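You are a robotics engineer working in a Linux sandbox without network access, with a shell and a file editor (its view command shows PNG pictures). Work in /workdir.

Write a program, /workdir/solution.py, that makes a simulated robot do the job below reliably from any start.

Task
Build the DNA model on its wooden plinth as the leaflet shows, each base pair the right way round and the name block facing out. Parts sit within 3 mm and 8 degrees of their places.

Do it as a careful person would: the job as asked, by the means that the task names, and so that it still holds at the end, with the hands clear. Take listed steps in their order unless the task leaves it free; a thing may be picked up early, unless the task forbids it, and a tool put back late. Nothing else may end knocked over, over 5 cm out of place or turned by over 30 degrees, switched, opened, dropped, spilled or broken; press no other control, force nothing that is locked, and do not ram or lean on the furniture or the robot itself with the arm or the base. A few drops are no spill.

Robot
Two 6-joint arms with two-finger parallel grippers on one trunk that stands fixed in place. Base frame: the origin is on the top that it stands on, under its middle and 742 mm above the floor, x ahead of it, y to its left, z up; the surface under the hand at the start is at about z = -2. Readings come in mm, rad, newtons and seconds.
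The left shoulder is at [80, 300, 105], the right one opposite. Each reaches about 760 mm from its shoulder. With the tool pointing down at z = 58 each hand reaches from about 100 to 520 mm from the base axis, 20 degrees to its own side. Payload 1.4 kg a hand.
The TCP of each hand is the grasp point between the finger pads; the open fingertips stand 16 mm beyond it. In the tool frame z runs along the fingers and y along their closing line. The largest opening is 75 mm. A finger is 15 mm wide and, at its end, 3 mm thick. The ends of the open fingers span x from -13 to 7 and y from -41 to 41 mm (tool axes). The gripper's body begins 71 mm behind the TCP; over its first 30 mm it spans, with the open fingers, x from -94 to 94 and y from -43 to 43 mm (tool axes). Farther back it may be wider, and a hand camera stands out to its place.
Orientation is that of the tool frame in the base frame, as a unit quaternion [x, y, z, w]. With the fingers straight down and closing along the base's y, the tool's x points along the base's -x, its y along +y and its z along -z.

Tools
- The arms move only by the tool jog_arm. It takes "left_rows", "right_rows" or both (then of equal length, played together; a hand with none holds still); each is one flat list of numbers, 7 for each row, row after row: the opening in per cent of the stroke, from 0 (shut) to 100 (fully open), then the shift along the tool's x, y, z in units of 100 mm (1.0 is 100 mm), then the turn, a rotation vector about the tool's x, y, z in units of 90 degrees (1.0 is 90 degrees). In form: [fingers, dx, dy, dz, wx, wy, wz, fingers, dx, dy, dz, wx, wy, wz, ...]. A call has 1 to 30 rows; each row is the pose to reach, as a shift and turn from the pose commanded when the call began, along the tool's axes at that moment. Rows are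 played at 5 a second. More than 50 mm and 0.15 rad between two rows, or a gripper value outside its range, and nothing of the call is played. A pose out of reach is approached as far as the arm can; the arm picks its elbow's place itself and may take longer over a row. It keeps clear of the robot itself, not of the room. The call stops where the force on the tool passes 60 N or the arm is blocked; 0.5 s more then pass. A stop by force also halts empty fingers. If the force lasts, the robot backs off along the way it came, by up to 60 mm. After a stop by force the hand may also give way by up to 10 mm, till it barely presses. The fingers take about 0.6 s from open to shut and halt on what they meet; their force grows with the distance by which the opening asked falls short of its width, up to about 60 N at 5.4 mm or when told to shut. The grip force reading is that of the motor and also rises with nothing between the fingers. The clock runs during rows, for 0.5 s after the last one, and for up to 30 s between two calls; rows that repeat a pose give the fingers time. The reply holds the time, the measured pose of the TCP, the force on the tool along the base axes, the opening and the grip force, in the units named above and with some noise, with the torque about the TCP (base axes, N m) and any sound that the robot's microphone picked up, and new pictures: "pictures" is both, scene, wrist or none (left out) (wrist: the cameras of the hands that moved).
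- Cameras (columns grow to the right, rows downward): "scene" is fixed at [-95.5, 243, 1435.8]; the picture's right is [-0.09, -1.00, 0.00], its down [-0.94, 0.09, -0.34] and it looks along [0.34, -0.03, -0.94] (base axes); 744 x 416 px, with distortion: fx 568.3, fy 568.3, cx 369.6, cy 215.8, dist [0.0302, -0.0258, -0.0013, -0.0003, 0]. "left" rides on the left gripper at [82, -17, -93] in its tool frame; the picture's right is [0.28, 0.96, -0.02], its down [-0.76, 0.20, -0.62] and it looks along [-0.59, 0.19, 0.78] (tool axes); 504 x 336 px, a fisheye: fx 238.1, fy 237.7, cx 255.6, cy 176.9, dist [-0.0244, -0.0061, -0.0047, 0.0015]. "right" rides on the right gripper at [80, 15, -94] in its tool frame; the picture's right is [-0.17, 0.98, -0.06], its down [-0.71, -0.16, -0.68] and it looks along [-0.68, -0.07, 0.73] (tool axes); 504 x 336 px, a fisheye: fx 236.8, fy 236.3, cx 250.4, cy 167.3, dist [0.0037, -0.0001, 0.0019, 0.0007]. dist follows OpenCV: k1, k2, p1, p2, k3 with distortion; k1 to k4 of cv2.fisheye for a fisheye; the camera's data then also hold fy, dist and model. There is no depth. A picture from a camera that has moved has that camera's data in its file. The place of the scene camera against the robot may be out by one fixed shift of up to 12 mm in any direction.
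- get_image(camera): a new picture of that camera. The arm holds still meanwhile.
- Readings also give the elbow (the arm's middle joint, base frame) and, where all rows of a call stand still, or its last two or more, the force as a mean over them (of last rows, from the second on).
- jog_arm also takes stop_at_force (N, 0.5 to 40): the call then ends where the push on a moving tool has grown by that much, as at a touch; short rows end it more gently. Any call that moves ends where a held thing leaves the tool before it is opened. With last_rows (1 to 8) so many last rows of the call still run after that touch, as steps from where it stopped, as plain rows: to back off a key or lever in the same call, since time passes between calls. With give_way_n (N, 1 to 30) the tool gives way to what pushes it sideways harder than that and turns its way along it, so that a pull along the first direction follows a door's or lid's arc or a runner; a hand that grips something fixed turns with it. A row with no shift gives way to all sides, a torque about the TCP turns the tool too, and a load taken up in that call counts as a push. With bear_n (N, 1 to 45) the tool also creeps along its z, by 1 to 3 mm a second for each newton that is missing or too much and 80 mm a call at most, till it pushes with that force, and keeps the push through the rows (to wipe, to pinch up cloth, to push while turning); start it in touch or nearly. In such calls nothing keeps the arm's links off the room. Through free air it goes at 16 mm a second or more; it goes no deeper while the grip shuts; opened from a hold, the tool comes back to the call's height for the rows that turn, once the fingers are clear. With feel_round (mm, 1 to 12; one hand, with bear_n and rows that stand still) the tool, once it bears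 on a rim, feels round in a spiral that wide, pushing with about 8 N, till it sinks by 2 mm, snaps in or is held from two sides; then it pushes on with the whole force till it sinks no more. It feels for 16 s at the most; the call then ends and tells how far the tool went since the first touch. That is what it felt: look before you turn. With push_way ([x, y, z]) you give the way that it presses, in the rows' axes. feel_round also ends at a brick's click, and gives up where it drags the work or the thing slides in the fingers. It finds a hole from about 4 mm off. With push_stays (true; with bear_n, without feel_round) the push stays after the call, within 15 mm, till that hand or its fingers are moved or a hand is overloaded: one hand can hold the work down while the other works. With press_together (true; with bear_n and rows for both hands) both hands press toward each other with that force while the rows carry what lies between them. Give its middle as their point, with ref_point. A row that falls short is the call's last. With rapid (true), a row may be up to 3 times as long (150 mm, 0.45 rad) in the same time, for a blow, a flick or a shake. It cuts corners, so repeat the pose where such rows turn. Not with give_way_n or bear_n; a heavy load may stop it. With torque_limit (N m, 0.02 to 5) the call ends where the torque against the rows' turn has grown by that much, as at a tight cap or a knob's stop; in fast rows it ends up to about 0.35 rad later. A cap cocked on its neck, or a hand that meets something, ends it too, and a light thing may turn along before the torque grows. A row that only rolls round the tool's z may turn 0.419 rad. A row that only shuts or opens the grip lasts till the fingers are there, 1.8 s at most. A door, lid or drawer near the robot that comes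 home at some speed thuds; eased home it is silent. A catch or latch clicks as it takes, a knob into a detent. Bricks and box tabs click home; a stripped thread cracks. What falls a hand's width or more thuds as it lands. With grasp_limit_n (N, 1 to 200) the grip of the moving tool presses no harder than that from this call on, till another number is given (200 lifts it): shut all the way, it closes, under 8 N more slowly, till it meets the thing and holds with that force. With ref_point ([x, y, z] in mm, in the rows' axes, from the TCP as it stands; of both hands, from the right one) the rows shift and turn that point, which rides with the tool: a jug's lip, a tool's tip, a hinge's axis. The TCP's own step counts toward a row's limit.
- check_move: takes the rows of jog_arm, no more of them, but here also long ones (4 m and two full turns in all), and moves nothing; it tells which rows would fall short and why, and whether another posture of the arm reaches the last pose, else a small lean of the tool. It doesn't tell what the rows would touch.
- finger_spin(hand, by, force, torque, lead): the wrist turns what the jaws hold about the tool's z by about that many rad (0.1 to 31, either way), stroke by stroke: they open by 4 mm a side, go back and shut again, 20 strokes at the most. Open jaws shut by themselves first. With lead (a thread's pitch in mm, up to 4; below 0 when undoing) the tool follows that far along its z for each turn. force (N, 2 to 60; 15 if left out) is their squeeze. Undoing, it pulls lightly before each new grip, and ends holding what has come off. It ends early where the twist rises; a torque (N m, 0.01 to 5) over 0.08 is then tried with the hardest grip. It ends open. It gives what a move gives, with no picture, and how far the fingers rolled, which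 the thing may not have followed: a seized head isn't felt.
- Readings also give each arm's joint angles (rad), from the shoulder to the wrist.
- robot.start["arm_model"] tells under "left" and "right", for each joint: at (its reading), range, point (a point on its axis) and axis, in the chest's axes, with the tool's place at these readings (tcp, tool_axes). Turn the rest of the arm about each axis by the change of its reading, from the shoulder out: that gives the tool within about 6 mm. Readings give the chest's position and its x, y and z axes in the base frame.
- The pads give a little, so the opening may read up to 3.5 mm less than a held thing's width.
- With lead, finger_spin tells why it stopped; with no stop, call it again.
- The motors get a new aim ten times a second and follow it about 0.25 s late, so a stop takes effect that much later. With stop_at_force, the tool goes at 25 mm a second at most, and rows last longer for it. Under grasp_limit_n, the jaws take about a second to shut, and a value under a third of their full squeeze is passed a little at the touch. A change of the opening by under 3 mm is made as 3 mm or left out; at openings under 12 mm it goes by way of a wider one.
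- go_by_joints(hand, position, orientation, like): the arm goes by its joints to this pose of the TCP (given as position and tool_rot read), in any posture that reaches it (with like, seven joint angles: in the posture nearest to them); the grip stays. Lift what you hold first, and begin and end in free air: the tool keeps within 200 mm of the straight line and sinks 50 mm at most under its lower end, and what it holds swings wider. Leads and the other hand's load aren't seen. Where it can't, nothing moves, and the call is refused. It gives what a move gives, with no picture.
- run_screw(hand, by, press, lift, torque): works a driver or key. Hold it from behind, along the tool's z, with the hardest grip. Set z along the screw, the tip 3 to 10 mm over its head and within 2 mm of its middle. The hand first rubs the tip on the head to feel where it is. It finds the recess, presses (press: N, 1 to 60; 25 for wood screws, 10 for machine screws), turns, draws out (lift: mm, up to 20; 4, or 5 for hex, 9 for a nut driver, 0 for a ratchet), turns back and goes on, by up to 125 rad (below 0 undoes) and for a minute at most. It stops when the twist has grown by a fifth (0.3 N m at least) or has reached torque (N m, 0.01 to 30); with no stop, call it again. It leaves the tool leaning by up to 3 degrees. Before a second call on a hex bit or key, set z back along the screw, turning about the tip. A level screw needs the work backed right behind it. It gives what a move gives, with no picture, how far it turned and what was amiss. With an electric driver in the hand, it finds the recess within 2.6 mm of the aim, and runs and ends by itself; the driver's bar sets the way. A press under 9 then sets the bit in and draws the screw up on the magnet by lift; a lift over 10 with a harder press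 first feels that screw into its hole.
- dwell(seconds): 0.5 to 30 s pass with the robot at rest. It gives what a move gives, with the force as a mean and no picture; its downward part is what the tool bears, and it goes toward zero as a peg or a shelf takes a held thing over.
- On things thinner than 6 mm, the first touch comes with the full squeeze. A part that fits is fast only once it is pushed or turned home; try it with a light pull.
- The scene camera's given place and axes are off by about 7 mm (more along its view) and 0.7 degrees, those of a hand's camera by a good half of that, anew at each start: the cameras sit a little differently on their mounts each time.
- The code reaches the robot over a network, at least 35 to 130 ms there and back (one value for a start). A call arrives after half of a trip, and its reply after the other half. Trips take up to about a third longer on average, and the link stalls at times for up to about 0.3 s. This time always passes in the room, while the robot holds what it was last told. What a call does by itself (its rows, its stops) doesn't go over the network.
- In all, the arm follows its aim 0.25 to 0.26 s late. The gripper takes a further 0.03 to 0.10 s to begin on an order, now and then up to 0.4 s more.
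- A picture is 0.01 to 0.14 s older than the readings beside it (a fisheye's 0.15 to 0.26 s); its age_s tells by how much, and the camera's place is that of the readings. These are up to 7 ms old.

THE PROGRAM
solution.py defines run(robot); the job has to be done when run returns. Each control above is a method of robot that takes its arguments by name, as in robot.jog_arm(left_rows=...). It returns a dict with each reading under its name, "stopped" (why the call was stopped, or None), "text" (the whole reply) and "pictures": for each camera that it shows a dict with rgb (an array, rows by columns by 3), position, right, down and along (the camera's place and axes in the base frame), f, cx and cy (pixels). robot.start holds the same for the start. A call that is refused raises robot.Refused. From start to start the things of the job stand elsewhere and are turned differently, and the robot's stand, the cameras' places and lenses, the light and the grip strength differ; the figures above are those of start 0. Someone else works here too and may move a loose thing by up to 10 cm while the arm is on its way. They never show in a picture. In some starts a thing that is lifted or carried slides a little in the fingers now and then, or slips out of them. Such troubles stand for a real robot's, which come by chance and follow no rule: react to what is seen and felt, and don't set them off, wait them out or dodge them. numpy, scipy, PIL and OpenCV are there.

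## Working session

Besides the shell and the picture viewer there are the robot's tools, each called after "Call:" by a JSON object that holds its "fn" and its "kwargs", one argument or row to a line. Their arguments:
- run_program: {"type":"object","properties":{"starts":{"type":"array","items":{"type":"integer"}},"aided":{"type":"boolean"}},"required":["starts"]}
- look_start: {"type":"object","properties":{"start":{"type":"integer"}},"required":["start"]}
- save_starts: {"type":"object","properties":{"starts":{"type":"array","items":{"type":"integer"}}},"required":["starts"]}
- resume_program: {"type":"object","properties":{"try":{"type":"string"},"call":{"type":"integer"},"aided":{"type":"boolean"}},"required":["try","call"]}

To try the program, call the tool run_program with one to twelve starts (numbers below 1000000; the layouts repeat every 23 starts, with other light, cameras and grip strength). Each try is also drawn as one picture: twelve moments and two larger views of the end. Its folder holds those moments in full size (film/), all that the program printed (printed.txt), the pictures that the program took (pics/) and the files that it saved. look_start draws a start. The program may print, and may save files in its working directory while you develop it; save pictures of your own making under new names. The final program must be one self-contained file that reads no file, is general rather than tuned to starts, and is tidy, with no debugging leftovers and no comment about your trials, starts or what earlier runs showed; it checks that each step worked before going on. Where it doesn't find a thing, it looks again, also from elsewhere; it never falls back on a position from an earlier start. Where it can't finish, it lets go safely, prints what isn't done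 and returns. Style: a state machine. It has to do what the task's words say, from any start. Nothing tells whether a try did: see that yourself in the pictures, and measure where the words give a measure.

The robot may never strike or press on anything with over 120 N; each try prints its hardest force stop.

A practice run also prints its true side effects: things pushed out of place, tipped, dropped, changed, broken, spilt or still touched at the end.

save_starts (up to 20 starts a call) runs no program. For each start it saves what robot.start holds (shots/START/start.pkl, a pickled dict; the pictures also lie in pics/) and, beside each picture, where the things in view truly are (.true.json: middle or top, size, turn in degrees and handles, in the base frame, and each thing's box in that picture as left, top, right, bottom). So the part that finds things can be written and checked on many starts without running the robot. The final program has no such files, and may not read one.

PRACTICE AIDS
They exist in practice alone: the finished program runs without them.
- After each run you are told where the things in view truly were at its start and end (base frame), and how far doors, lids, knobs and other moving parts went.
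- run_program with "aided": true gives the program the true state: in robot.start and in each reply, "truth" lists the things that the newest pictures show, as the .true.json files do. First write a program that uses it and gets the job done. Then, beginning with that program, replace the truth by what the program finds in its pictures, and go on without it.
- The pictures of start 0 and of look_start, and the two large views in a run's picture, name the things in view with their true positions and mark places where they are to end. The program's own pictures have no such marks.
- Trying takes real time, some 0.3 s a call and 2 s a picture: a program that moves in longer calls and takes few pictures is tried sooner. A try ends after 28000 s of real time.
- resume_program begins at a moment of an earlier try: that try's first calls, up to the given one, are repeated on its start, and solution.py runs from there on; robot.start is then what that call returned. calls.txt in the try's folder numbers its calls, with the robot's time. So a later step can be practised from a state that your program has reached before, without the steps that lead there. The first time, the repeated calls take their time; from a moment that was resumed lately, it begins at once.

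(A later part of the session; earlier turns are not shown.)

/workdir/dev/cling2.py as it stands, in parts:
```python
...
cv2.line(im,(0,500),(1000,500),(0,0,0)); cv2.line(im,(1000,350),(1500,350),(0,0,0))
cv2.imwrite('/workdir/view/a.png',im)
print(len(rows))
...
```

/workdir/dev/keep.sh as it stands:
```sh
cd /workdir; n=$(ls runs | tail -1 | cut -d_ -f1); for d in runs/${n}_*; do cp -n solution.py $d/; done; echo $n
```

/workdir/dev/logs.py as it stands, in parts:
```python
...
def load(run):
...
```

Call:
{"fn": "run_program", "kwargs": {
  "starts": [339,340,341,342,343,344,345,346,347,348,349,350],
  "aided": true
}}

```text
start 339: the program ran to its end; ended at 914 s after 401 calls; force stops 0; side effects: none; picture: runs/060_start339/film.png
truly, at the start (base frame, mm): model plinth middle [256.0, 236.0, 20.0], turned -62.0 degrees; name block middle [419.0, -92.0, 3.0], turned 6.0 degrees; backbone rung middle [188.0, 342.0, 7.0], turned 3.0 degrees; green and red base pair middle [312.0, 2.0, -2.0], turned -177.0 degrees; backbone rung middle [176.0, 451.0, 7.0], turned 14.0 degrees; green and red base pair middle [94.0, 121.0, -2.0], turned 42.0 degrees; backbone rung middle [168.0, 538.0, 7.0], turned 12.0 degrees; yellow and blue base pair middle [400.0, -41.0, -2.0], turned -172.0 degrees; backbone rung middle [74.0, 667.0, 7.0], turned 168.0 degrees; yellow and blue base pair middle [398.0, 120.0, -2.0], turned 8.0 degrees; backbone rung middle [378.0, 314.0, 7.0], turned 116.0 degrees; yellow and blue base pair middle [357.0, 50.0, -2.0], turned 177.0 degrees; backbone rung middle [446.0, 443.0, 7.0], turned -178.0 degrees; green and red base pair middle [274.0, -140.0, -2.0], turned 0.0 degrees; backbone rung middle [387.0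, 524.0, 7.0], turned 14.0 degrees; green and red base pair middle [255.0, 87.0, -2.0], turned -15.0 degrees
truly, at the end (base frame, mm): model plinth middle [256.0, 236.0, 20.0], turned -62.0 degrees; name block middle [209.0, 211.0, 25.0], turned -62.0 degrees; backbone rung middle [256.0, 237.0, 73.0], turned -45.0 degrees; green and red base pair middle [255.0, 237.0, 150.0], turned -81.0 degrees; backbone rung middle [256.0, 237.0, 92.0], turned -9.0 degrees; green and red base pair middle [257.0, 237.0, 74.0], turned 135.0 degrees; backbone rung middle [256.0, 237.0, 130.0], turned -117.0 degrees; yellow and blue base pair middle [256.0, 237.0, 207.0], turned 27.0 degrees; backbone rung middle [256.0, 237.0, 168.0], turned -45.0 degrees; yellow and blue base pair middle [256.0, 237.0, 93.0], turned -9.0 degrees; backbone rung middle [256.0, 236.0, 54.0], turned 99.0 degrees; yellow and blue base pair middle [256.0, 237.0, 112.0], turned 26.0 degrees; backbone rung middle [256.0, 237.0, 111.0], turned -154.0 degrees; green and red base pair middle [256.0, 237.0, 188.0], turned 171.0 degrees; backbone rung middle [256.0, 237.0, 149.0], turned -82.0 degrees; green and red base pair middle [256.0, 237.0, 55.0], turned -81.0 degrees
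25 moves 1 setbacks; The model is built.

start 340: the program ran to its end; ended at 811 s after 373 calls; force stops 0; side effects: none; picture: runs/060_start340/film.png
truly, at the start (base frame, mm): model plinth middle [328.0, -108.0, 20.0], turned -88.0 degrees; name block middle [464.0, -427.0, 3.0], turned 27.0 degrees; backbone rung middle [184.0, 10.0, 6.0], turned -70.0 degrees; green and red base pair middle [176.0, -277.0, -2.0], turned 9.0 degrees; backbone rung middle [474.0, -60.0, 6.0], turned 155.0 degrees; green and red base pair middle [172.0, -216.0, -2.0], turned 2.0 degrees; backbone rung middle [321.0, 13.0, 6.0], turned 172.0 degrees; yellow and blue base pair middle [501.0, -353.0, -2.0], turned -172.0 degrees; backbone rung middle [333.0, 365.0, 6.0], turned -84.0 degrees; yellow and blue base pair middle [439.0, -217.0, -2.0], turned -126.0 degrees; backbone rung middle [462.0, 43.0, 6.0], turned -3.0 degrees; yellow and blue base pair middle [237.0, -399.0, -2.0], turned -180.0 degrees; backbone rung middle [368.0, 162.0, 6.0], turned 31.0 degrees; green and red base pair middle [295.0, -235.0, -2.0], turned 174.0 degrees; backbone rung middle [187.0, 204.0, 6.0], turned 178.0 degrees; green and red base pair middle [402.0, -390.0, -2.0], turned 3.0 degrees
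truly, at the end (base frame, mm): model plinth middle [328.0, -108.0, 20.0], turned -88.0 degrees; name block middle [273.0, -111.0, 25.0], turned -88.0 degrees; backbone rung middle [328.0, -109.0, 72.0], turned -72.0 degrees; green and red base pair middle [329.0, -109.0, 187.0], turned 145.0 degrees; backbone rung middle [328.0, -109.0, 91.0], turned 144.0 degrees; green and red base pair middle [328.0, -109.0, 74.0], turned 108.0 degrees; backbone rung middle [328.0, -109.0, 53.0], turned 72.0 degrees; yellow and blue base pair middle [328.0, -108.0, 206.0], turned 1.0 degrees; backbone rung middle [329.0, -109.0, 186.0], turned 145.0 degrees; yellow and blue base pair middle [328.0, -109.0, 93.0], turned -36.0 degrees; backbone rung middle [328.0, -109.0, 110.0], turned 0.0 degrees; yellow and blue base pair middle [328.0, -109.0, 130.0], turned -143.0 degrees; backbone rung middle [328.0, -108.0, 129.0], turned 36.0 degrees; green and red base pair middle [328.0, -109.0, 55.0], turned -108.0 degrees; backbone rung middle [328.0, -109.0, 148.0], turned 72.0 degrees; green and red base pair middle [328.0, -109.0, 168.0], turned 108.0 degrees
23 moves 0 setbacks; The model is built.

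start 341: the program ran to its end; ended at 818 s after 360 calls; force stops 0; side effects: none; picture: runs/060_start341/film.png
truly, at the start (base frame, mm): model plinth middle [275.0, 252.0, 22.0], turned -85.0 degrees; name block middle [254.0, -143.0, 4.0], turned 19.0 degrees; backbone rung middle [232.0, 366.0, 8.0], turned 3.0 degrees; green and red base pair middle [238.0, 81.0, -1.0], turned 14.0 degrees; backbone rung middle [213.0, 461.0, 8.0], turned 17.0 degrees; green and red base pair middle [244.0, 12.0, -1.0], turned -178.0 degrees; backbone rung middle [43.0, 487.0, 8.0], turned 12.0 degrees; yellow and blue base pair middle [268.0, 138.0, -1.0], turned -7.0 degrees; backbone rung middle [213.0, 603.0, 8.0], turned 179.0 degrees; yellow and blue base pair middle [288.0, -83.0, -1.0], turned -179.0 degrees; backbone rung middle [414.0, 340.0, 8.0], turned 12.0 degrees; yellow and blue base pair middle [141.0, -26.0, -1.0], turned -148.0 degrees; backbone rung middle [403.0, 455.0, 8.0], turned 14.0 degrees; green and red base pair middle [377.0, -28.0, -1.0], turned -17.0 degrees; backbone rung middle [387.0, 535.0, 8.0], turned -13.0 degrees; green and red base pair middle [399.0, 113.0, -1.0], turned 1.0 degrees
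truly, at the end (base frame, mm): model plinth middle [275.0, 252.0, 22.0], turned -85.0 degrees; name block middle [220.0, 247.0, 26.0], turned -85.0 degrees; backbone rung middle [275.0, 252.0, 56.0], turned -105.0 degrees; green and red base pair middle [276.0, 252.0, 174.0], turned 111.0 degrees; backbone rung middle [275.0, 252.0, 114.0], turned 3.0 degrees; green and red base pair middle [275.0, 252.0, 76.0], turned 111.0 degrees; backbone rung middle [276.0, 252.0, 172.0], turned -69.0 degrees; yellow and blue base pair middle [275.0, 252.0, 96.0], turned -33.0 degrees; backbone rung middle [275.0, 252.0, 133.0], turned 39.0 degrees; yellow and blue base pair middle [275.0, 252.0, 135.0], turned -141.0 degrees; backbone rung middle [275.0, 252.0, 75.0], turned -69.0 degrees; yellow and blue base pair middle [276.0, 252.0, 213.0], turned 3.0 degrees; backbone rung middle [275.0, 252.0, 95.0], turned -33.0 degrees; green and red base pair middle [276.0, 252.0, 193.0], turned 147.0 degrees; backbone rung middle [275.0, 252.0, 153.0], turned -105.0 degrees; green and red base pair middle [275.0, 252.0, 154.0], turned -105.0 degrees
23 moves 1 setbacks; The model is built.

start 342: the program ran to its end; ended at 842 s after 388 calls; force stops 0; side effects: none; picture: runs/060_start342/film.png
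truly, at the start (base frame, mm): model plinth middle [308.0, -142.0, 18.0], turned -86.0 degrees; name block middle [394.0, -469.0, 2.0], turned -12.0 degrees; backbone rung middle [302.0, -13.0, 5.0], turned 14.0 degrees; green and red base pair middle [298.0, -324.0, -4.0], turned 7.0 degrees; backbone rung middle [285.0, 83.0, 5.0], turned 12.0 degrees; green and red base pair middle [315.0, -509.0, -4.0], turned 21.0 degrees; backbone rung middle [299.0, 183.0, 5.0], turned 27.0 degrees; yellow and blue base pair middle [296.0, -388.0, -4.0], turned -10.0 degrees; backbone rung middle [573.0, 187.0, 5.0], turned 119.0 degrees; yellow and blue base pair middle [290.0, -282.0, -4.0], turned 175.0 degrees; backbone rung middle [461.0, -95.0, 5.0], turned -51.0 degrees; yellow and blue base pair middle [252.0, -422.0, -4.0], turned 172.0 degrees; backbone rung middle [448.0, 9.0, 5.0], turned -171.0 degrees; green and red base pair middle [443.0, -441.0, -4.0], turned -12.0 degrees; backbone rung middle [402.0, 361.0, 5.0], turned 134.0 degrees; green and red base pair middle [415.0, -335.0, -4.0], turned 6.0 degrees
truly, at the end (base frame, mm): model plinth middle [308.0, -142.0, 18.0], turned -86.0 degrees; name block middle [257.0, -145.0, 22.0], turned -87.0 degrees; backbone rung middle [308.0, -142.0, 49.0], turned 73.0 degrees; green and red base pair middle [308.0, -143.0, 139.0], turned -106.0 degrees; backbone rung middle [308.0, -142.0, 102.0], turned 2.0 degrees; green and red base pair middle [308.0, -142.0, 50.0], turned -107.0 degrees; backbone rung middle [308.0, -143.0, 156.0], turned -70.0 degrees; yellow and blue base pair middle [308.0, -142.0, 86.0], turned -34.0 degrees; backbone rung middle [307.0, -142.0, 174.0], turned 146.0 degrees;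 yellow and blue base pair middle [308.0, -142.0, 104.0], turned 2.0 degrees; backbone rung middle [308.0, -142.0, 67.0], turned -71.0 degrees; yellow and blue base pair middle [307.0, -142.0, 193.0], turned 3.0 degrees; backbone rung middle [308.0, -142.0, 120.0], turned -142.0 degrees; green and red base pair middle [307.0, -143.0, 175.0], turned 147.0 degrees; backbone rung middle [307.0, -142.0, 192.0], turned 3.0 degrees; green and red base pair middle [307.0, -142.0, 157.0], turned 109.0 degrees
25 moves 0 setbacks; The model is built.

start 343: the program ran to its end; ended at 849 s after 375 calls; force stops 0; side effects: none; picture: runs/060_start343/film.png
truly, at the start (base frame, mm): model plinth middle [304.0, 191.0, 22.0], turned -96.0 degrees; name block middle [456.0, -157.0, 4.0], turned -23.0 degrees; backbone rung middle [189.0, 348.0, 8.0], turned -118.0 degrees; green and red base pair middle [146.0, 28.0, -2.0], turned -18.0 degrees; backbone rung middle [438.0, 718.0, 8.0], turned -166.0 degrees; green and red base pair middle [402.0, -57.0, -2.0], turned -164.0 degrees; backbone rung middle [354.0, 483.0, 8.0], turned 31.0 degrees; yellow and blue base pair middle [266.0, 55.0, -2.0], turned 5.0 degrees; backbone rung middle [152.0, 469.0, 8.0], turned -2.0 degrees; yellow and blue base pair middle [436.0, -92.0, -2.0], turned 13.0 degrees; backbone rung middle [414.0, 319.0, 8.0], turned -154.0 degrees; yellow and blue base pair middle [418.0, 7.0, -2.0], turned -8.0 degrees; backbone rung middle [464.0, 153.0, 8.0], turned 122.0 degrees; green and red base pair middle [408.0, 73.0, -2.0], turned -11.0 degrees; backbone rung middle [603.0, 443.0, 8.0], turned -69.0 degrees; green and red base pair middle [290.0, 0.0, -2.0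], turned -177.0 degrees
truly, at the end (base frame, mm): model plinth middle [304.0, 191.0, 22.0], turned -96.0 degrees; name block middle [248.0, 196.0, 27.0], turned -95.0 degrees; backbone rung middle [304.0, 191.0, 96.0], turned 136.0 degrees; green and red base pair middle [304.0, 192.0, 176.0], turned 100.0 degrees; backbone rung middle [304.0, 192.0, 194.0], turned 136.0 degrees; green and red base pair middle [303.0, 192.0, 156.0], turned -116.0 degrees; backbone rung middle [304.0, 191.0, 115.0], turned -8.0 degrees; yellow and blue base pair middle [304.0, 191.0, 97.0], turned -44.0 degrees; backbone rung middle [304.0, 191.0, 135.0], turned -152.0 degrees; yellow and blue base pair middle [304.0, 193.0, 216.0], turned -8.0 degrees; backbone rung middle [304.0, 191.0, 56.0], turned -116.0 degrees; yellow and blue base pair middle [303.0, 191.0, 137.0], turned -152.0 degrees; backbone rung middle [304.0, 191.0, 76.0], turned 100.0 degrees; green and red base pair middle [304.0, 191.0, 58.0], turned -116.0 degrees; backbone rung middle [304.0, 192.0, 175.0], turned -80.0 degrees; green and red base pair middle [304.0, 191.0, 77.0], turned 100.0 degrees
23 moves 0 setbacks; The model is built.

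start 344: the program ran to its end; ended at 853 s after 384 calls; force stops 0; side effects: none; picture: runs/060_start344/film.png
truly, at the start (base frame, mm): model plinth middle [370.0, 276.0, 25.0], turned -98.0 degrees; name block middle [349.0, -140.0, 9.0], turned -39.0 degrees; backbone rung middle [204.0, 327.0, 12.0], turned -9.0 degrees; green and red base pair middle [196.0, -43.0, 4.0], turned -34.0 degrees; backbone rung middle [214.0, 398.0, 12.0], turned -12.0 degrees; green and red base pair middle [242.0, -131.0, 4.0], turned 24.0 degrees; backbone rung middle [223.0, 549.0, 12.0], turned 133.0 degrees; yellow and blue base pair middle [344.0, -53.0, 4.0], turned 178.0 degrees; backbone rung middle [240.0, 700.0, 12.0], turned 17.0 degrees; yellow and blue base pair middle [469.0, 67.0, 4.0], turned 176.0 degrees; backbone rung middle [624.0, 489.0, 12.0], turned 64.0 degrees; yellow and blue base pair middle [202.0, 176.0, 4.0], turned -160.0 degrees; backbone rung middle [489.0, 441.0, 12.0], turned -8.0 degrees; green and red base pair middle [221.0, 91.0, 4.0], turned -143.0 degrees; backbone rung middle [433.0, 572.0, 12.0], turned 112.0 degrees; green and red base pair middle [416.0, 129.0, 4.0], turned 156.0 degrees
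truly, at the end (base frame, mm): model plinth middle [370.0, 276.0, 25.0], turned -98.0 degrees; name block middle [321.0, 282.0, 29.0], turned -98.0 degrees; backbone rung middle [370.0, 276.0, 55.0], turned -118.0 degrees; green and red base pair middle [370.0, 276.0, 161.0], turned 99.0 degrees; backbone rung middle [370.0, 276.0, 72.0], turned -82.0 degrees; green and red base pair middle [370.0, 276.0, 179.0], turned 134.0 degrees; backbone rung middle [370.0, 275.0, 90.0], turned 134.0 degrees; yellow and blue base pair middle [370.0, 276.0, 126.0], turned -154.0 degrees; backbone rung middle [370.0, 275.0, 142.0], turned -117.0 degrees; yellow and blue base pair middle [370.0, 275.0, 109.0], turned -10.0 degrees; backbone rung middle [370.0, 276.0, 195.0], turned -10.0 degrees; yellow and blue base pair middle [370.0, 275.0, 91.0], turned -46.0 degrees; backbone rung middle [370.0, 276.0, 107.0], turned -9.0 degrees; green and red base pair middle [370.0, 276.0, 74.0], turned 98.0 degrees; backbone rung middle [370.0, 276.0, 125.0], turned 26.0 degrees; green and red base pair middle [370.0, 276.0, 56.0], turned -118.0 degrees
24 moves 0 setbacks; The model is built.

start 345: the program ran to its end; ended at 815 s after 378 calls; force stops 0; side effects: none; picture: runs/060_start345/film.png
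truly, at the start (base frame, mm): model plinth middle [342.0, 211.0, 24.0], turned -99.0 degrees; name block middle [467.0, -135.0, 8.0], turned -24.0 degrees; backbone rung middle [166.0, 218.0, 11.0], turned -75.0 degrees; green and red base pair middle [170.0, -49.0, 2.0], turned 29.0 degrees; backbone rung middle [352.0, 415.0, 11.0], turned 11.0 degrees; green and red base pair middle [417.0, 96.0, 2.0], turned -2.0 degrees; backbone rung middle [277.0, 540.0, 11.0], turned 3.0 degrees; yellow and blue base pair middle [228.0, 83.0, 2.0], turned -29.0 degrees; backbone rung middle [173.0, 642.0, 11.0], turned -102.0 degrees; yellow and blue base pair middle [441.0, 5.0, 2.0], turned -162.0 degrees; backbone rung middle [489.0, 265.0, 11.0], turned 77.0 degrees; yellow and blue base pair middle [365.0, -98.0, 2.0], turned -179.0 degrees; backbone rung middle [488.0, 456.0, 11.0], turned 22.0 degrees; green and red base pair middle [215.0, 29.0, 2.0], turned -3.0 degrees; backbone rung middle [426.0, 663.0, 11.0], turned 69.0 degrees; green and red base pair middle [425.0, -50.0, 2.0], turned 2.0 degrees
truly, at the end (base frame, mm): model plinth middle [342.0, 211.0, 24.0], turned -99.0 degrees; name block middle [290.0, 219.0, 29.0], turned -99.0 degrees; backbone rung middle [342.0, 211.0, 56.0], turned -119.0 degrees; green and red base pair middle [343.0, 211.0, 167.0], turned 97.0 degrees; backbone rung middle [342.0, 211.0, 93.0], turned -47.0 degrees; green and red base pair middle [342.0, 211.0, 57.0], turned -119.0 degrees; backbone rung middle [342.0, 211.0, 111.0], turned -11.0 degrees; yellow and blue base pair middle [342.0, 210.0, 94.0], turned -47.0 degrees; backbone rung middle [343.0, 211.0, 148.0], turned -119.0 degrees; yellow and blue base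 pair middle [342.0, 211.0, 131.0], turned -155.0 degrees; backbone rung middle [342.0, 211.0, 74.0], turned 97.0 degrees; yellow and blue base pair middle [344.0, 211.0, 204.0], turned -11.0 degrees; backbone rung middle [342.0, 211.0, 129.0], turned 25.0 degrees; green and red base pair middle [343.0, 211.0, 149.0], turned -118.0 degrees; backbone rung middle [343.0, 211.0, 166.0], turned -83.0 degrees; green and red base pair middle [343.0, 212.0, 186.0], turned 133.0 degrees
23 moves 0 setbacks; The model is built.

start 346: the program ran to its end; ended at 1750 s after 743 calls; force stops 0; side effects: none; picture: runs/060_start346/film.png
truly, at the start (base frame, mm): model plinth middle [246.0, 223.0, 28.0], turned -95.0 degrees; name block middle [363.0, -167.0, 10.0], turned 28.0 degrees; backbone rung middle [268.0, 335.0, 14.0], turned -18.0 degrees; green and red base pair middle [202.0, -33.0, 4.0], turned -11.0 degrees; backbone rung middle [226.0, 469.0, 14.0], turned 20.0 degrees; green and red base pair middle [239.0, -118.0, 4.0], turned -8.0 degrees; backbone rung middle [284.0, 550.0, 14.0], turned -17.0 degrees; yellow and blue base pair middle [194.0, 13.0, 4.0], turned -5.0 degrees; backbone rung middle [296.0, 704.0, 14.0], turned 178.0 degrees; yellow and blue base pair middle [359.0, 44.0, 4.0], turned 3.0 degrees; backbone rung middle [419.0, 191.0, 14.0], turned -100.0 degrees; yellow and blue base pair middle [181.0, 74.0, 4.0], turned 167.0 degrees; backbone rung middle [532.0, 606.0, 14.0], turned -155.0 degrees; green and red base pair middle [396.0, -82.0, 4.0], turned -4.0 degrees; backbone rung middle [467.0, 504.0, 14.0], turned 160.0 degrees; green and red base pair middle [406.0, 85.0, 4.0], turned -29.0 degrees
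truly, at the end (base frame, mm): model plinth middle [246.0, 223.0, 28.0], turned -95.0 degrees; name block middle [189.0, 229.0, 33.0], turned -95.0 degrees; backbone rung middle [246.0, 223.0, 63.0], turned -115.0 degrees; green and red base pair middle [245.0, 224.0, 164.0], turned -114.0 degrees; backbone rung middle [246.0, 224.0, 103.0], turned -42.0 degrees; green and red base pair middle [245.0, 224.0, 184.0], turned 101.0 degrees; backbone rung middle [245.0, 224.0, 123.0], turned -6.0 degrees; yellow and blue base pair middle [245.0, 224.0, 124.0], turned -5.0 degrees; backbone rung middle [245.0, 224.0, 163.0], turned 66.0 degrees; yellow and blue base pair middle [246.0, 223.0, 104.0], turned -42.0 degrees; backbone rung middle [246.0, 224.0, 83.0], turned -79.0 degrees; yellow and blue base pair middle [245.0, 224.0, 144.0], turned -150.0 degrees; backbone rung middle [245.0, 224.0, 223.0], turned -8.0 degrees; green and red base pair middle [245.0, 224.0, 204.0], turned 136.0 degrees; backbone rung middle [245.0, 224.0, 143.0], turned 30.0 degrees; green and red base pair middle [246.0, 224.0, 64.0], turned -115.0 degrees
45 moves 3 setbacks; The model is built.

start 347: the program ran to its end; ended at 831 s after 369 calls; force stops 0; side effects: none; picture: runs/060_start347/film.png
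truly, at the start (base frame, mm): model plinth middle [298.0, -190.0, 19.0], turned -49.0 degrees; name block middle [578.0, -510.0, 3.0], turned 12.0 degrees; backbone rung middle [345.0, -34.0, 6.0], turned 23.0 degrees; green and red base pair middle [186.0, -452.0, -3.0], turned -25.0 degrees; backbone rung middle [329.0, 70.0, 6.0], turned -6.0 degrees; green and red base pair middle [331.0, -444.0, -3.0], turned 177.0 degrees; backbone rung middle [253.0, 162.0, 6.0], turned -1.0 degrees; yellow and blue base pair middle [451.0, -491.0, -3.0], turned 0.0 degrees; backbone rung middle [263.0, 328.0, 6.0], turned -67.0 degrees; yellow and blue base pair middle [487.0, -289.0, -3.0], turned -15.0 degrees; backbone rung middle [534.0, -210.0, 6.0], turned -94.0 degrees; yellow and blue base pair middle [331.0, -378.0, -3.0], turned -173.0 degrees; backbone rung middle [455.0, -46.0, 6.0], turned -92.0 degrees; green and red base pair middle [439.0, -413.0, -3.0], turned 10.0 degrees; backbone rung middle [587.0, 99.0, 6.0], turned -30.0 degrees; green and red base pair middle [483.0, -363.0, -3.0], turned -12.0 degrees
truly, at the end (base frame, mm): model plinth middle [298.0, -190.0, 19.0], turned -49.0 degrees; name block middle [260.0, -224.0, 23.0], turned -49.0 degrees; backbone rung middle [298.0, -190.0, 50.0], turned -69.0 degrees; green and red base pair middle [299.0, -190.0, 142.0], turned -69.0 degrees; backbone rung middle [298.0, -189.0, 68.0], turned -33.0 degrees; green and red base pair middle [298.0, -190.0, 70.0], turned 147.0 degrees; backbone rung middle [299.0, -190.0, 140.0], turned -69.0 degrees; yellow and blue base pair middle [299.0, -190.0, 196.0], turned 39.0 degrees; backbone rung middle [299.0, -190.0, 194.0], turned -141.0 degrees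; yellow and blue base pair middle [298.0, -190.0, 88.0], turned 3.0 degrees; backbone rung middle [298.0, -190.0, 104.0], turned -141.0 degrees; yellow and blue base pair middle [299.0, -189.0, 124.0], turned -105.0 degrees; backbone rung middle [298.0, -189.0, 86.0], turned -177.0 degrees; green and red base pair middle [299.0, -190.0, 160.0], turned 147.0 degrees; backbone rung middle [299.0, -190.0, 158.0], turned -33.0 degrees; green and red base pair middle [299.0, -190.0, 178.0], turned -177.0 degrees
22 moves 0 setbacks; The model is built.

start 348: the program ran to its end; ended at 1116 s after 481 calls; force stops 0; side effects: none; picture: runs/060_start348/film.png
truly, at the start (base frame, mm): model plinth middle [358.0, -193.0, 17.0], turned -90.0 degrees; name block middle [619.0, -547.0, 1.0], turned 108.0 degrees; backbone rung middle [156.0, -76.0, 4.0], turned 74.0 degrees; green and red base pair middle [238.0, -350.0, -4.0], turned -165.0 degrees; backbone rung middle [424.0, 299.0, 4.0], turned -150.0 degrees; green and red base pair middle [449.0, -500.0, -4.0], turned -166.0 degrees; backbone rung middle [217.0, 68.0, 4.0], turned 180.0 degrees; yellow and blue base pair middle [295.0, -580.0, -4.0], turned -153.0 degrees; backbone rung middle [158.0, 192.0, 4.0], turned 62.0 degrees; yellow and blue base pair middle [460.0, -342.0, -4.0], turned 34.0 degrees; backbone rung middle [485.0, -216.0, 4.0], turned -70.0 degrees; yellow and blue base pair middle [472.0, -427.0, -4.0], turned -159.0 degrees; backbone rung middle [435.0, -44.0, 4.0], turned 67.0 degrees; green and red base pair middle [253.0, -401.0, -4.0], turned -3.0 degrees; backbone rung middle [563.0, 111.0, 4.0], turned 7.0 degrees; green and red base pair middle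 [373.0, -381.0, -4.0], turned -7.0 degrees
truly, at the end (base frame, mm): model plinth middle [358.0, -193.0, 17.0], turned -90.0 degrees; name block middle [307.0, -193.0, 21.0], turned -89.0 degrees; backbone rung middle [358.0, -192.0, 84.0], turned -38.0 degrees; green and red base pair middle [358.0, -192.0, 49.0], turned -110.0 degrees; backbone rung middle [358.0, -194.0, 192.0], turned -2.0 degrees; green and red base pair middle [358.0, -194.0, 175.0], turned 142.0 degrees; backbone rung middle [358.0, -192.0, 66.0], turned 107.0 degrees; yellow and blue base pair middle [359.0, -194.0, 193.0], turned -2.0 degrees; backbone rung middle [358.0, -193.0, 138.0], turned 70.0 degrees; yellow and blue base pair middle [358.0, -193.0, 85.0], turned -38.0 degrees; backbone rung middle [358.0, -192.0, 48.0], turned -110.0 degrees; yellow and blue base pair middle [358.0, -193.0, 121.0], turned -145.0 degrees; backbone rung middle [358.0, -193.0, 102.0], turned -2.0 degrees; green and red base pair middle [358.0, -194.0, 157.0], turned 106.0 degrees; backbone rung middle [358.0, -193.0, 156.0], turned -74.0 degrees; green and red base pair middle [358.0, -192.0, 67.0], turned 106.0 degrees
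27 moves 2 setbacks; The model is built.

start 349: the program ran to its end; ended at 803 s after 366 calls; force stops 0; side effects: none; picture: runs/060_start349/film.png
truly, at the start (base frame, mm): model plinth middle [335.0, -136.0, 17.0], turned 91.0 degrees; name block middle [468.0, -459.0, 1.0], turned 0.0 degrees; backbone rung middle [247.0, 38.0, 4.0], turned 24.0 degrees; green and red base pair middle [459.0, -209.0, -4.0], turned -23.0 degrees; backbone rung middle [486.0, -117.0, 4.0], turned 101.0 degrees; green and red base pair middle [434.0, -333.0, -4.0], turned -160.0 degrees; backbone rung middle [325.0, 207.0, 4.0], turned 19.0 degrees; yellow and blue base pair middle [318.0, -460.0, -4.0], turned -180.0 degrees; backbone rung middle [258.0, 312.0, 4.0], turned -100.0 degrees; yellow and blue base pair middle [272.0, -294.0, -4.0], turned 5.0 degrees; backbone rung middle [139.0, 90.0, 4.0], turned 175.0 degrees; yellow and blue base pair middle [394.0, -293.0, -4.0], turned 12.0 degrees; backbone rung middle [551.0, 102.0, 4.0], turned -175.0 degrees; green and red base pair middle [226.0, -251.0, -4.0], turned -180.0 degrees; backbone rung middle [520.0, 191.0, 4.0], turned -177.0 degrees; green and red base pair middle [320.0, -400.0, -4.0], turned 173.0 degrees
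truly, at the end (base frame, mm): model plinth middle [335.0, -136.0, 17.0], turned 91.0 degrees; name block middle [385.0, -135.0, 21.0], turned 91.0 degrees; backbone rung middle [335.0, -136.0, 48.0], turned 71.0 degrees; green and red base pair middle [335.0, -136.0, 49.0], turned 71.0 degrees; backbone rung middle [335.0, -137.0, 65.0], turned 107.0 degrees; green and red base pair middle [336.0, -137.0, 137.0], turned 72.0 degrees; backbone rung middle [335.0, -137.0, 118.0], turned 35.0 degrees; yellow and blue base pair middle [335.0, -137.0, 102.0], turned 179.0 degrees; backbone rung middle [336.0, -137.0, 189.0], turned 179.0 degrees; yellow and blue base pair middle [335.0, -137.0, 120.0], turned 36.0 degrees; backbone rung middle [335.0, -137.0, 83.0], turned 143.0 degrees; yellow and blue base pair middle [335.0, -137.0, 84.0], turned 143.0 degrees; backbone rung middle [336.0, -137.0, 154.0], turned 108.0 degrees; green and red base pair middle [336.0, -137.0, 173.0], turned -37.0 degrees; backbone rung middle [336.0, -137.0, 171.0], turned 143.0 degrees; green and red base pair middle [336.0, -137.0, 155.0], turned -73.0 degrees
23 moves 0 setbacks; The model is built.

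start 350: the program ran to its end; ended at 870 s after 389 calls; force stops 0; side effects: none; picture: runs/060_start350/film.png
truly, at the start (base frame, mm): model plinth middle [222.0, -231.0, 19.0], turned -94.0 degrees; name block middle [320.0, -634.0, 3.0], turned -146.0 degrees; backbone rung middle [333.0, -90.0, 6.0], turned 179.0 degrees; green and red base pair middle [218.0, -478.0, -2.0], turned 4.0 degrees; backbone rung middle [133.0, 183.0, 6.0], turned 61.0 degrees; green and red base pair middle [399.0, -439.0, -2.0], turned 175.0 degrees; backbone rung middle [224.0, 80.0, 6.0], turned 0.0 degrees; yellow and blue base pair middle [204.0, -339.0, -2.0], turned -21.0 degrees; backbone rung middle [54.0, -166.0, 6.0], turned -5.0 degrees; yellow and blue base pair middle [374.0, -494.0, -2.0], turned -45.0 degrees; backbone rung middle [424.0, -230.0, 6.0], turned 154.0 degrees; yellow and blue base pair middle [325.0, -344.0, -2.0], turned 159.0 degrees; backbone rung middle [507.0, -46.0, 6.0], turned -24.0 degrees; green and red base pair middle [433.0, -326.0, -2.0], turned 4.0 degrees; backbone rung middle [497.0, 115.0, 6.0], turned -23.0 degrees; green and red base pair middle [342.0, -396.0, -2.0], turned -7.0 degrees
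truly, at the end (base frame, mm): model plinth middle [222.0, -231.0, 19.0], turned -94.0 degrees; name block middle [172.0, -228.0, 23.0], turned -93.0 degrees; backbone rung middle [222.0, -231.0, 50.0], turned -114.0 degrees; green and red base pair middle [223.0, -231.0, 174.0], turned 137.0 degrees; backbone rung middle [223.0, -231.0, 155.0], turned -78.0 degrees; green and red base pair middle [222.0, -231.0, 51.0], turned -113.0 degrees; backbone rung middle [222.0, -231.0, 85.0], turned -42.0 degrees; yellow and blue base pair middle [222.0, -231.0, 86.0], turned -42.0 degrees; backbone rung middle [222.0, -231.0, 120.0], turned 30.0 degrees; yellow and blue base pair middle [223.0, -231.0, 104.0], turned -6.0 degrees; backbone rung middle [222.0, -231.0, 67.0], turned 102.0 degrees; yellow and blue base pair middle [222.0, -231.0, 121.0], turned -150.0 degrees; backbone rung middle [223.0, -231.0, 138.0], turned -114.0 degrees; green and red base pair middle [223.0, -231.0, 157.0], turned 102.0 degrees; backbone rung middle [223.0, -231.0, 173.0], turned -43.0 degrees; green and red base pair middle [222.0, -231.0, 69.0], turned 102.0 degrees
26 moves 1 setbacks; The model is built.
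```

```bash
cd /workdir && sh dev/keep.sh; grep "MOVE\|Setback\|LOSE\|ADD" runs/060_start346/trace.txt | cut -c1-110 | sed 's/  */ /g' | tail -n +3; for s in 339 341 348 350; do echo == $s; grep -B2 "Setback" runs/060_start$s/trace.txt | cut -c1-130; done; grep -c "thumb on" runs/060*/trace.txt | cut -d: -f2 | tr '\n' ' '
```

```text
060
[47] t=111 MOVE left rung [269. 334. -1.] -> rung 1 w 17.1 lean 0
[60] t=139 MOVE left A-T pair [407. 85. -1.] -> base pair 1 w 23.2 lean -5
[74] t=167 MOVE left rung [420. 191. -1.] -> rung 2 w 17.2 lean 0
[87] t=194 MOVE left A-T pair [348. -17. -1.] -> base pair 2 w 23.2 lean -5
[102] t=225 MOVE left rung [227. 469. -1.] -> rung 3 w 10.7 lean 0
[116] t=255 MOVE left G-C pair [359. 44. -1.] -> base pair 3 w 23.2 lean 0
[131] t=283 MOVE left rung [285. 550. -1.] -> rung 4 w 10.7 lean 0
[145] t=312 MOVE left G-C pair [195. 13. -1.] -> base pair 4 w 23.2 lean 0
[160] t=342 MOVE left rung [467. 504. -1.] -> rung 5 w 17.2 lean -10
[173] t=370 MOVE left G-C pair [182. 74. -1.] -> base pair 5 w 23.2 lean -5
[189] t=402 MOVE left rung [297. 704. -1.] -> rung 6 w 17.2 lean -15
[202] t=433 MOVE left A-T pair [203. -33. -1.] -> [260. 20.] w 23.2 lean 0
[213] t=456 MOVE right A-T pair [260. 22. -1.] -> base pair 6 w 23.2 lean -40
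[231] t=494 MOVE left rung [531. 410. -2.] -> rung 7 w 10.7 lean -20
[247] t=529 MOVE right A-T pair [396. -83. -2.] -> [280. 20.] w 23.2 lean -5
[260] t=558 MOVE left A-T pair [280. 19. -2.] -> base pair 7 w 23.2 lean -25
[277] t=594 MOVE left rung [533. 605. -2.] -> rung 8 w 10.7 lean -30
[291] t=625 MOVE right A-T pair [ 239. -118. -2.] -> [220. 0.] w 23.2 lean 0
[305] t=655 MOVE left A-T pair [220. -0. -2.] -> base pair 8 w 23.2 lean -20
[322] t=694 MOVE left rung [ 251. -229. -2.] -> rung 9 w 10.7 lean -35
[335] t=725 MOVE left G-C pair [123. 127. -2.] -> [220. 0.] w 23.2 lean -5
[346] t=752 MOVE left G-C pair [221. 0. -2.] -> base pair 9 w 23.2 lean -25
[364] t=784 MOVE right cap [ 138. -219. -2.] -> [240. -20.] w 31.3 lean 15
[383] t=828 MOVE left cap [240. -21. -1.] -> cap w 31.3 lean -25
Setback: the arm was stopped: stopped in row 10 (left hand): the held thing left the tool; the commanded pose 
 [392] LOSE cap [254. 31. 165.] 24 
 [394] ADD cap [273. -11. -1.] 0.01 
[403] t=876 MOVE left cap [269. -8. 24.] -> RESCUE tilt 179 w 31.3 lean 47
 [415] LOSE cap [259. -5. 23.] 8 
 [416] ADD cap [324. 8. 7.] 14.75 
 [425] ADD plinth [247. 216. -1.] 0.08 
[425] t=942 MOVE right cap [332. 11. 15.] -> RESCUE tilt 91 w 31.3 lean 46
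[437] t=975 MOVE right cap [290. -13. -1.] -> [240. 0.] w 31.3 lean 0
[455] t=1019 MOVE left cap [238. 1. -1.] -> cap w 31.3 lean -25
Setback: the cap and its place do not show as they should
 [481] LOSE G-C pair [247. 223. 220.] 78 
 [481] LOSE rung [247. 223. 209.] 49 
 [481] LOSE A-T pair [247. 223. 199.] 86 
 [481] LOSE rung [247. 223. 189.] 39 
 [481] LOSE A-T pair [247. 224. 179.] 114 
 [481] LOSE rung [247. 224. 169.] 100 
 [487] ADD rung [376. 75. 25.] 87.41 
 [489] ADD rung [456. 169. 26.] 179.22 
 [489] ADD A-T pair [372. 67. 17.] 94.38 
 [491] ADD A-T pair [406. 143. -1.] 0.01 
[491] t=1119 MOVE left rung [392. 70. 15.] -> RESCUE tilt 87 w 17.2 lean 44
 [505] ADD G-C pair [456. 168. -1.] 0.00 
[505] t=1168 MOVE left rung [455. 168. 26.] -> RESCUE tilt 180 w 8.4 lean 39
 [507] LOSE A-T pair [381. 69. 15.] 4 
 [515] LOSE rung [280. 540. 55.] 7 
 [516] ADD rung [258. 538. 15.] 85.73 
 [520] ADD rung [407. 148. -1.] 0.03 
 [520] LOSE G-C pair [455. 168. -1.] 6 
 [520] ADD G-C pair [451. 171. -1.] 0.01 
 [522] LOSE A-T pair [406. 143. -1.] 1 
 [522] ADD A-T pair [407. 148. 14.] 8.00 
[524] t=1239 MOVE left rung [259. 537. 15.] -> RESCUE tilt 86 w 17.2 lean 50
[539] t=1285 MOVE left G-C pair [451. 171. 7.] -> RESCUE tilt 179 w 23.2 lean 33
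Setback: the arm was stopped: stopped in row 5 (left hand): the held thing left the tool; the commanded pose i
 [548] LOSE G-C pair [428. 253. 68.] 6 
 [550] ADD G-C pair [441. 221. -1.] 0.10 
 [557] ADD A-T pair [241. 21. 10.] 2.53 
[561] t=1339 MOVE left A-T pair [406. 148. 10.] -> RESCUE tilt 0 w 23.2 lean -6
 [576] LOSE rung [406. 148. -1.] 12 
 [576] ADD rung [403. 147. -1.] 0.01 
[576] t=1380 MOVE left G-C pair [441. 221. 7.] -> RESCUE tilt 180 w 23.2 lean 38
 [586] LOSE G-C pair [479. 521. 43.] 12 
 [587] ADD G-C pair [459. 536. -1.] 0.01 
[591] t=1424 MOVE right A-T pair [241. 19. 10.] -> RESCUE tilt 0 w 23.2 lean -3
[603] t=1451 MOVE left rung [241. 19. -1.] -> rung 7 w 17.2 lean -10
[621] t=1489 MOVE left A-T pair [360. 20. -1.] -> base pair 7 w 23.2 lean -25
[637] t=1522 MOVE left rung [260. 601. -1.] -> rung 8 w 10.7 lean -15
[651] t=1554 MOVE left A-T pair [ 337. -138. -1.] -> base pair 8 w 23.2 lean -20
[669] t=1590 MOVE right rung [404. 148. -1.] -> rung 9 w 17.2 lean -45
[685] t=1624 MOVE left G-C pair [459. 536. -1.] -> [320. 560.] w 23.2 lean 5
[698] t=1652 MOVE left G-C pair [320. 562. -1.] -> base pair 9 w 23.2 lean -25
[714] t=1681 MOVE left cap [382. 421. -1.] -> cap w 31.3 lean -25
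== 339
  [143] approach [0.37 0.33 0.02] F [ 0.1 -0.5 -0.6] q 0.87/216 -!
STOPPED 147 stopped in row 7 (left hand): the held thing left the tool; the commanded pose is now the measured one
Setback: the arm was stopped: stopped in row 7 (left hand): the held thing left the tool; the commanded pose is now the measured o
== 341
  [149] ADD rung [393. 475.  -6.] 0.03 
  [149] LOSE rung [387. 536.  -6.] 39 
Setback: the rung is not where it was
== 348
  [24] refuge [320. -40.] 0.00 0.00 
STOPPED 26 stopped in row 26 (right hand): the held thing left the tool; the commanded pose is now the measured one
Setback: the arm was stopped: stopped in row 26 (right hand): the held thing left the tool; the commanded pose is now the measured
--
  [90] refuge [340. 160.] 0.00 0.00 
STOPPED 92 stopped in row 7 (right hand): the held thing left the tool; the commanded pose is now the measured one
Setback: the arm was stopped: stopped in row 7 (right hand): the held thing left the tool; the commanded pose is now the measured 
== 350
  [134] ADD G-C pair [ 398. -464.   -6.] 0.08 
  [134] LOSE G-C pair [ 375. -494.   -6.] 27 
Setback: the G-C pair is not where it was
1 1 1 1 1 2 1 1 1 1 1 1 
```

```bash
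cd /workdir && (python dev/snap.py runs/060_start346 425 459 > /tmp/snap.txt 2>&1 &) ; sed -n '/^\[403\]/,/\[481\] LOSE G/p' runs/060_start346/trace.txt | cut -c1-140; cat > /tmp/t8.py <<'E'
exec(open('/workdir/dev/cur.py').read())
L=pickle.load(open('runs/060_start346/log.pkl','rb')); last=None
for i in range(400,482):
    n,k,o=L[i]
    if n=='check_move' or not isinstance(o,dict): continue
    t=o.get('truth')
    if t and o['pictures']:
        p=[x for x in t if 'plinth' in x['name']]
        top=max(t,key=lambda x:x['centre'][2])
        s=f"{[(x['centre'],x['yaw']) for x in p]} top {top['centre']} {top['tilt']} off {sum(np.hypot(x['centre'][0]-246,x['centre'][1]-223)>70 for x in t)}"
        if s!=last: print(i,list(o['pictures']),s)
        last=s
E
python /tmp/t8.py; grep -n "def add" -A30 src/h_world.py | sed -n '/astray/,$p' | head -48
```

```text
[403] t=876 MOVE left cap [269.  -8.  24.] -> RESCUE tilt 179 w 31.3 lean 47
  [407] slid cap 0.70 0.78 [ 4.19 -0.37 -0.5 ] [-0.28 -0.81 -2.24] 
  [407] approach [-15.99   0.8   30.9 ] F [-0.1 -1.4  1.1] q 0.78/72 0.37/147!
  [408] approach [-0.84 -0.13 -0.13] F [-0.1 -0.7  0.2] q 0.63/71 0.18/93!
  [410] refuge [260.   0.] 85.17 15.60 
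  [415] LOSE cap [259.  -5.  23.] 8 
  [416] ADD cap [324.   8.   7.] 14.75 
  [416] route 90 [39. 54. 12. 41.  1.] 
  [421] lie 11 0.85 [0, 0, 0, 0, 0, 0, 0, 0, 0, 0, 0, 15, 15, 0, 0, 0, 0, 0, 0, 0, 0, 0, 0, 0, 0, 0, 0, 0] 
  [423] lie 11 0.60 [0, 0, 0, 0, 0, 1, 0, 0, 0, 0, 0, 0, 0, 0, 0, 0, 0, 0, 0, 0, 0, 0, 0, 0, 0, 0, 0, 0] 
  [425] lie 11 0.82 [0, 0, 0, 0, 0, 0, 0, 0, 0, 0, 0, 15, 15, 1, 0, 0, 0, 0, 0, 0, 0, 0, 0, 0, 0, 0, 0, 0] 
  [425] ADD plinth [247. 216.  -1.] 0.08 
  [425] rescue cost 2.64 
[425] t=942 MOVE right cap [332.  11.  15.] -> RESCUE tilt 91 w 31.3 lean 46
  [427] approach [-20.2   -1.92  29.63] F [-0.2  0.8  0.2] q 0.75/64 -!
  [428] approach [-1.72  0.98 -1.03] F [ 0.7 -0.3  0.9] q 0.71/56 -!
  [430] refuge [300. -20.] 2.85 0.78 
  [437] slid cap 0.04 0.95 [0.45 9.59 0.24] [-0.   -0.   -0.95] 
  [437] relay cost 3.36 direct inf ideal 1.66 
[437] t=975 MOVE right cap [290. -13.  -1.] -> [240.   0.] w 31.3 lean 0
  [439] approach [-6.    1.37 33.57] F [0.6 0.7 0.4] q 1.00/64 0.81/37
  [440] approach [-1.83 -0.22  0.41] F [ 0.1 -0.5 -0.1] q 0.84/77 0.00/0!
  [446] slot 14.00 0.96 
  [455] direct cost 3.19 ideal 1.66 
[455] t=1019 MOVE left cap [238.   1.  -1.] -> cap w 31.3 lean -25
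  [457] route 90 [ 55.  20.  18.  16. -11.] 
  [459] approach [ 1.04  0.13 32.51] F [ 1.3 -0.2  0.2] q 1.00/76 -!
  [460] approach [-0.47 -0.94 -0.34] F [ 1.  -0.2  0.4] q 1.00/76 -!
Setback: the cap and its place do not show as they should
  [469] refuge [380. 420.] 0.00 0.00 
  [481] inspect [201, 43, 29, 12, 41, 34, 57, 59, 57, 51, 25, 17, 45, 22, -24, -42, -46, -45, -75, -44] 
  [481] LOSE G-C pair [247. 223. 220.] 78 
401 ['right'] [([246.0, 223.0, 28.0], -95.0)] top [244.0, 224.0, 164.0] 0 off 3
305:    def add(self, kind, T, astray=False):
306-        local = shift(*T[:2, 3]) @ turn(z=yaw_of(T))
307-        self.on_table += list(apply(local, kind.shape.beads(40)[:, :3])[:, :2])
308-        if kind is PLINTH and self.plinth:
309-            self.plinth.put(self.table, local, LYING_ANYWHERE)
310-            return self.plinth
311-        part = Part(self.belief, kind, self.table, local)
312-        if astray:
313-            part.put(self.table, inverse(self.table.pose()) @ T, spread(30, 20))
314-        if kind is CAP and CAP in self.sought:
315-            part.top_known = False
316-        if kind in self.fallen:
317-            self.set_back_leaflet(part)
318-        self.parts.append(part)
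319-        return part
320-
321-    def set_back_leaflet(self, part):
322-        """The leaflet's place is known only roughly; a part that lies against it tells it better."""
323-        x, y, z = apply(inverse(self.leaflet[0]) @ part.pose(), part.shape.corners * self.size).T
324-        before_it = np.abs(y) < BOARD.high[1] * self.leaflet[1] - 2 * BOARD_MARGIN
325-        overlap = (x - z * np.tan(BOARD_LEAN) + BOARD_MARGIN)[before_it].max(initial=0.0)
326-        if overlap < 5 * BOARD_MARGIN:
327-            self.leaflet[0] = self.leaflet[0] @ shift(overlap)
328-
329-    def turn_over(self, part, half_turn):
330-        """Takes a part to lie the other way up than was thought."""
331-        part.put(part.parent, part.local @ shift(z=part.shape.high[2] * self.size) @ half_turn, spread(2, 2))
332-
333-    def drop_doubles(self):
334-        """Two parts cannot stand in one place: there the hands have seen the same one before they agreed on it."""
335-        standing = [part for part in self.parts if part.parent is self.table and not self.is_astray(part)]
```

```bash
cd /workdir && sed -n '/^class Room/,$p' src/k_room.py; cat > /tmp/t8.py <<'E'
exec(open('/workdir/dev/cur.py').read())
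L=load('060_start346'); ims=[]
for i in range(405,470):
    n,k,o=L[i]
    if n=='check_move' or not isinstance(o,dict): continue
    for c,p in o['pictures'].items():
        im=np.ascontiguousarray(p['rgb'][...,::-1]); im=cv2.resize(im,None,fx=.62,fy=.62,interpolation=cv2.INTER_AREA); cv2.putText(im,f'{i}{c[0]}',(2,14),0,.5,(0,255,255),1); ims.append(im)
print(len(ims)); ims+=[ims[0]*0]*(-len(ims)%5)
cv2.imwrite('view/a.png',np.vstack([np.hstack(ims[i:i+5]) for i in range(0,len(ims),5)]))
E
python /tmp/t8.py; grep -n "heard" runs/060_start346/trace.txt
```

```text
class Room:
    """All that one hand has to keep clear of."""

    def __init__(self, world, hand, ignore=None, other_at_rest=False, model_built=False):
        self.hand, self.floor = hand, world.floor
        self.things = [(part.shape, part.pose(), world.size) for part in world.parts
                       if part is not ignore and part.parent is not hand.jaws]
        self.trunk = [(MAST, np.eye(4), 1.0)] + [(ARM_FOOT, shift(*each.arm.kin.base[:2]), 1.0) for each in world.hands]
        if world.leaflet:
            self.things.append((BOARD, world.leaflet[0] @ shift(-BOARD_MARGIN), world.leaflet[1]))
        if model_built and world.plinth:
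            self.things.append((WHOLE_HELIX, world.plinth.pose(), world.size))
        self.peak = world.peak()
        other = world.other(hand)
        self.other = arm_beads(other, other.rest if other_at_rest else other.arm.read,
                               hand_beads(other, other.arm.gap, 40))

    def clearance(self, beads, enough, things=None):
        """For each row of balls, the least gap to the other arm or any thing, up to what is enough."""
        least = np.full(len(beads), float(enough))
        rows, flat = np.repeat(np.arange(len(beads)), beads.shape[1]), beads.reshape(-1, 4)
        low, high = (flat[:, :3] - flat[:, 3:]).min(0), (flat[:, :3] + flat[:, 3:]).max(0)
        for shape, T, size in things or self.things + self.trunk:
            if np.linalg.norm(T[:3, 3] - T[:3, 3].clip(low, high)) > shape.reach * size + enough:
                continue
            local = apply(inverse(T), flat[:, :3]) / size
            outside = np.linalg.norm(local - local.clip(shape.low, shape.high), axis=1)
            near = np.flatnonzero(outside * size - flat[:, 3] < least[rows])
            if len(near):
                gaps = np.maximum(shape.distance(local[near]), outside[near] - 1e3 * (outside[near] == 0))
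                np.minimum.at(least, rows[near], gaps * size - flat[near, 3])
        gaps = (cdist(flat[:, :3], self.other[:, :3]) - self.other[:, 3]).min(1) - flat[:, 3]
        return np.minimum(least, gaps.reshape(beads.shape[:2]).min(1) - 25)

    def headroom(self, beads):
        """The gap to the table; the corners of the arm's motors stand out of their large balls."""
        return (beads[..., 2] - beads[..., 3] - 40 * (beads[..., 3] >= 40)).min(-1) - self.floor

    def berth(self, beads):
        """The gap to a wide column round the helix, which the least touch may topple."""
        outside = np.linalg.norm(beads[..., :2] - self.peak[:2], axis=-1) - 88
        return (np.maximum(outside, beads[..., 2] - self.peak[2]) - beads[..., 3]).min(-1)

    def gaps(self, postures, riders, enough):
        """For each posture: the clearance, the height over any part that may lie unseen, and the berth."""
        beads = arm_beads(self.hand, postures, riders)
        return np.c_[self.clearance(beads, enough), self.headroom(beads) - 22, self.berth(beads)]


class Route:
    """Seeks a smooth way for an arm to a goal posture.

    A way is a Bezier curve in bearing, radius, height and the share of the hand's turn.
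    """

    LOWEST, HIGHEST = (-2.4, 20, 0, 0), (2.4, 680, 520, 1)

    def __init__(self, room, goal, riders, margin):
        self.room, self.hand, self.riders, self.margin = room, room.hand, riders, margin
        self.ends = np.array([self.hand.arm.aim, goal])
        jaws = self.hand.chain(self.ends)[0]
        x, y = (jaws[:, :2, 3] - self.hand.arm.kin.base[:2]).T
        self.start, self.end = np.c_[np.arctan2(y, x), np.hypot(x, y), jaws[:, 2, 3], (0, 1)]
        self.attitude, change = jaws[0, :3, :3], jaws[1, :3, :3] @ jaws[0, :3, :3].T
        by_joints = np.diff(self.ends[:, 0] - self.ends[:, 5])[0]
        yaw = np.arctan2(change[1, 0] - change[0, 1], change[0, 0] + change[1, 1])
        self.yaw = by_joints + wrap(yaw - by_joints)
        self.tilt = rotation_vector(about(2, -self.yaw) @ change)
        self.gaps_at_ends = room.gaps(self.ends, riders, self.margin)

    def curve(self, handles):
        """Points along a curve at even distances, and those distances."""
        t = np.linspace(0, 1, 100)[:, None]
        fine = ((1 - t) ** 3 * self.start + t ** 3 * self.end
                + 3 * t * (1 - t) * ((1 - t) * handles[0] + t * handles[1]))
        steps = np.diff(fine, axis=0) * (1, 1, 1, 100 * (abs(self.yaw) + np.linalg.norm(self.tilt)))
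        steps[:, 0] *= fine[1:, 1]
        gone = np.r_[0, np.cumsum(np.linalg.norm(steps, axis=1) + 1e-6)]
        marks = np.linspace(0, gone[-1], int(gone[-1] / 15) + 2)
        return np.array([np.interp(marks, gone, column) for column in fine.T]), marks

    def postures(self, bearing, radius, z, share):
        kin = self.hand.arm.kin
        R = about(2, self.yaw * share) @ Rotation.from_rotvec(np.outer(share, self.tilt)).as_matrix()
        p = np.c_[kin.base[0] + radius * np.cos(bearing), kin.base[1] + radius * np.sin(bearing), z]
        return self.hand.posture_for(poses(R @ self.attitude, p))[0].clip(
            np.minimum(kin.low + 0.04, self.ends.min(0)), np.maximum(kin.high - 0.04, self.ends.max(0)))

    def weigh(self, handles, to_beat):
        """A way's cost, whether it is safe, and its postures. Short, low and roomy ways are cheap."""
        points, marks = self.curve(handles)
        cost = marks[-1] * (1 + points[2].mean() / 200)
        if cost > to_beat:
            return np.inf, False, None
        postures = self.postures(*points)
        jumps = np.abs(np.diff(postures, axis=0))
        # Only at the start may the arm be stretched out, where its elbow turns fast.
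        jumps[0, 2] = 0
        if jumps.max() > 0.5 or postures[1:, 2].min() < 0.1:
            return np.inf, False, None
        from_ends = np.array([marks, marks[::-1]])[..., None]
        wanted = (self.gaps_at_ends[:, None] + from_ends * (0.3, 0.3, 0.1)).min(0).clip(None, self.margin)
        lack = (wanted - self.room.gaps(postures, self.riders, self.margin)).clip(0)
        return cost + (lack ** 2).sum(0) @ (10, 10, 2), (lack <= 1 + 0.3 * wanted.clip(0))[:, :2].all(), postures

    def find(self, chance):
        """The postures of the best way found, or None."""
        handles = self.start + np.c_[[1 / 3, 2 / 3]] * (self.end - self.start)
        least, safe, postures = self.weigh(handles, np.inf)
        for attempt in range(700):
            if safe and attempt >= 90:
                break
            stir = chance.normal(0, (0.2, 70, 60, 0.4), (2, 4))
            if attempt < 30 or (attempt % 2 and not safe):
                detour = stir + (0, chance.normal(-50, 160), chance.exponential(150), 0)
                tried = self.start + np.sort(chance.uniform(-0.4, 1.4, (2, 1)).clip(0, 1), 0) * (self.end - self.start)
                tried += chance.uniform() * detour
            else:
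                tried = handles + chance.uniform(0.1, 0.7) * stir
            tried = tried.clip(self.LOWEST, self.HIGHEST)
            outcome = self.weigh(tried, least if safe else np.inf)
            if (not outcome[1], outcome[0]) < (not safe, least):
                handles, (least, safe, postures) = tried, outcome
        DEBUG("route", attempt, np.r_[self.gaps_at_ends[:, 2], self.room.gaps(postures, self.riders, 18).min(0)].round()) if postures is not None and (attempt > 90 or self.room.gaps(postures, self.riders, 18)[:, 2].min() < min(16, *self.gaps_at_ends[:, 2]) - 8) else 0
        return [*postures[1:-1], self.ends[1]] if safe else None


24
230:  TEXT 392 heard: thud
```

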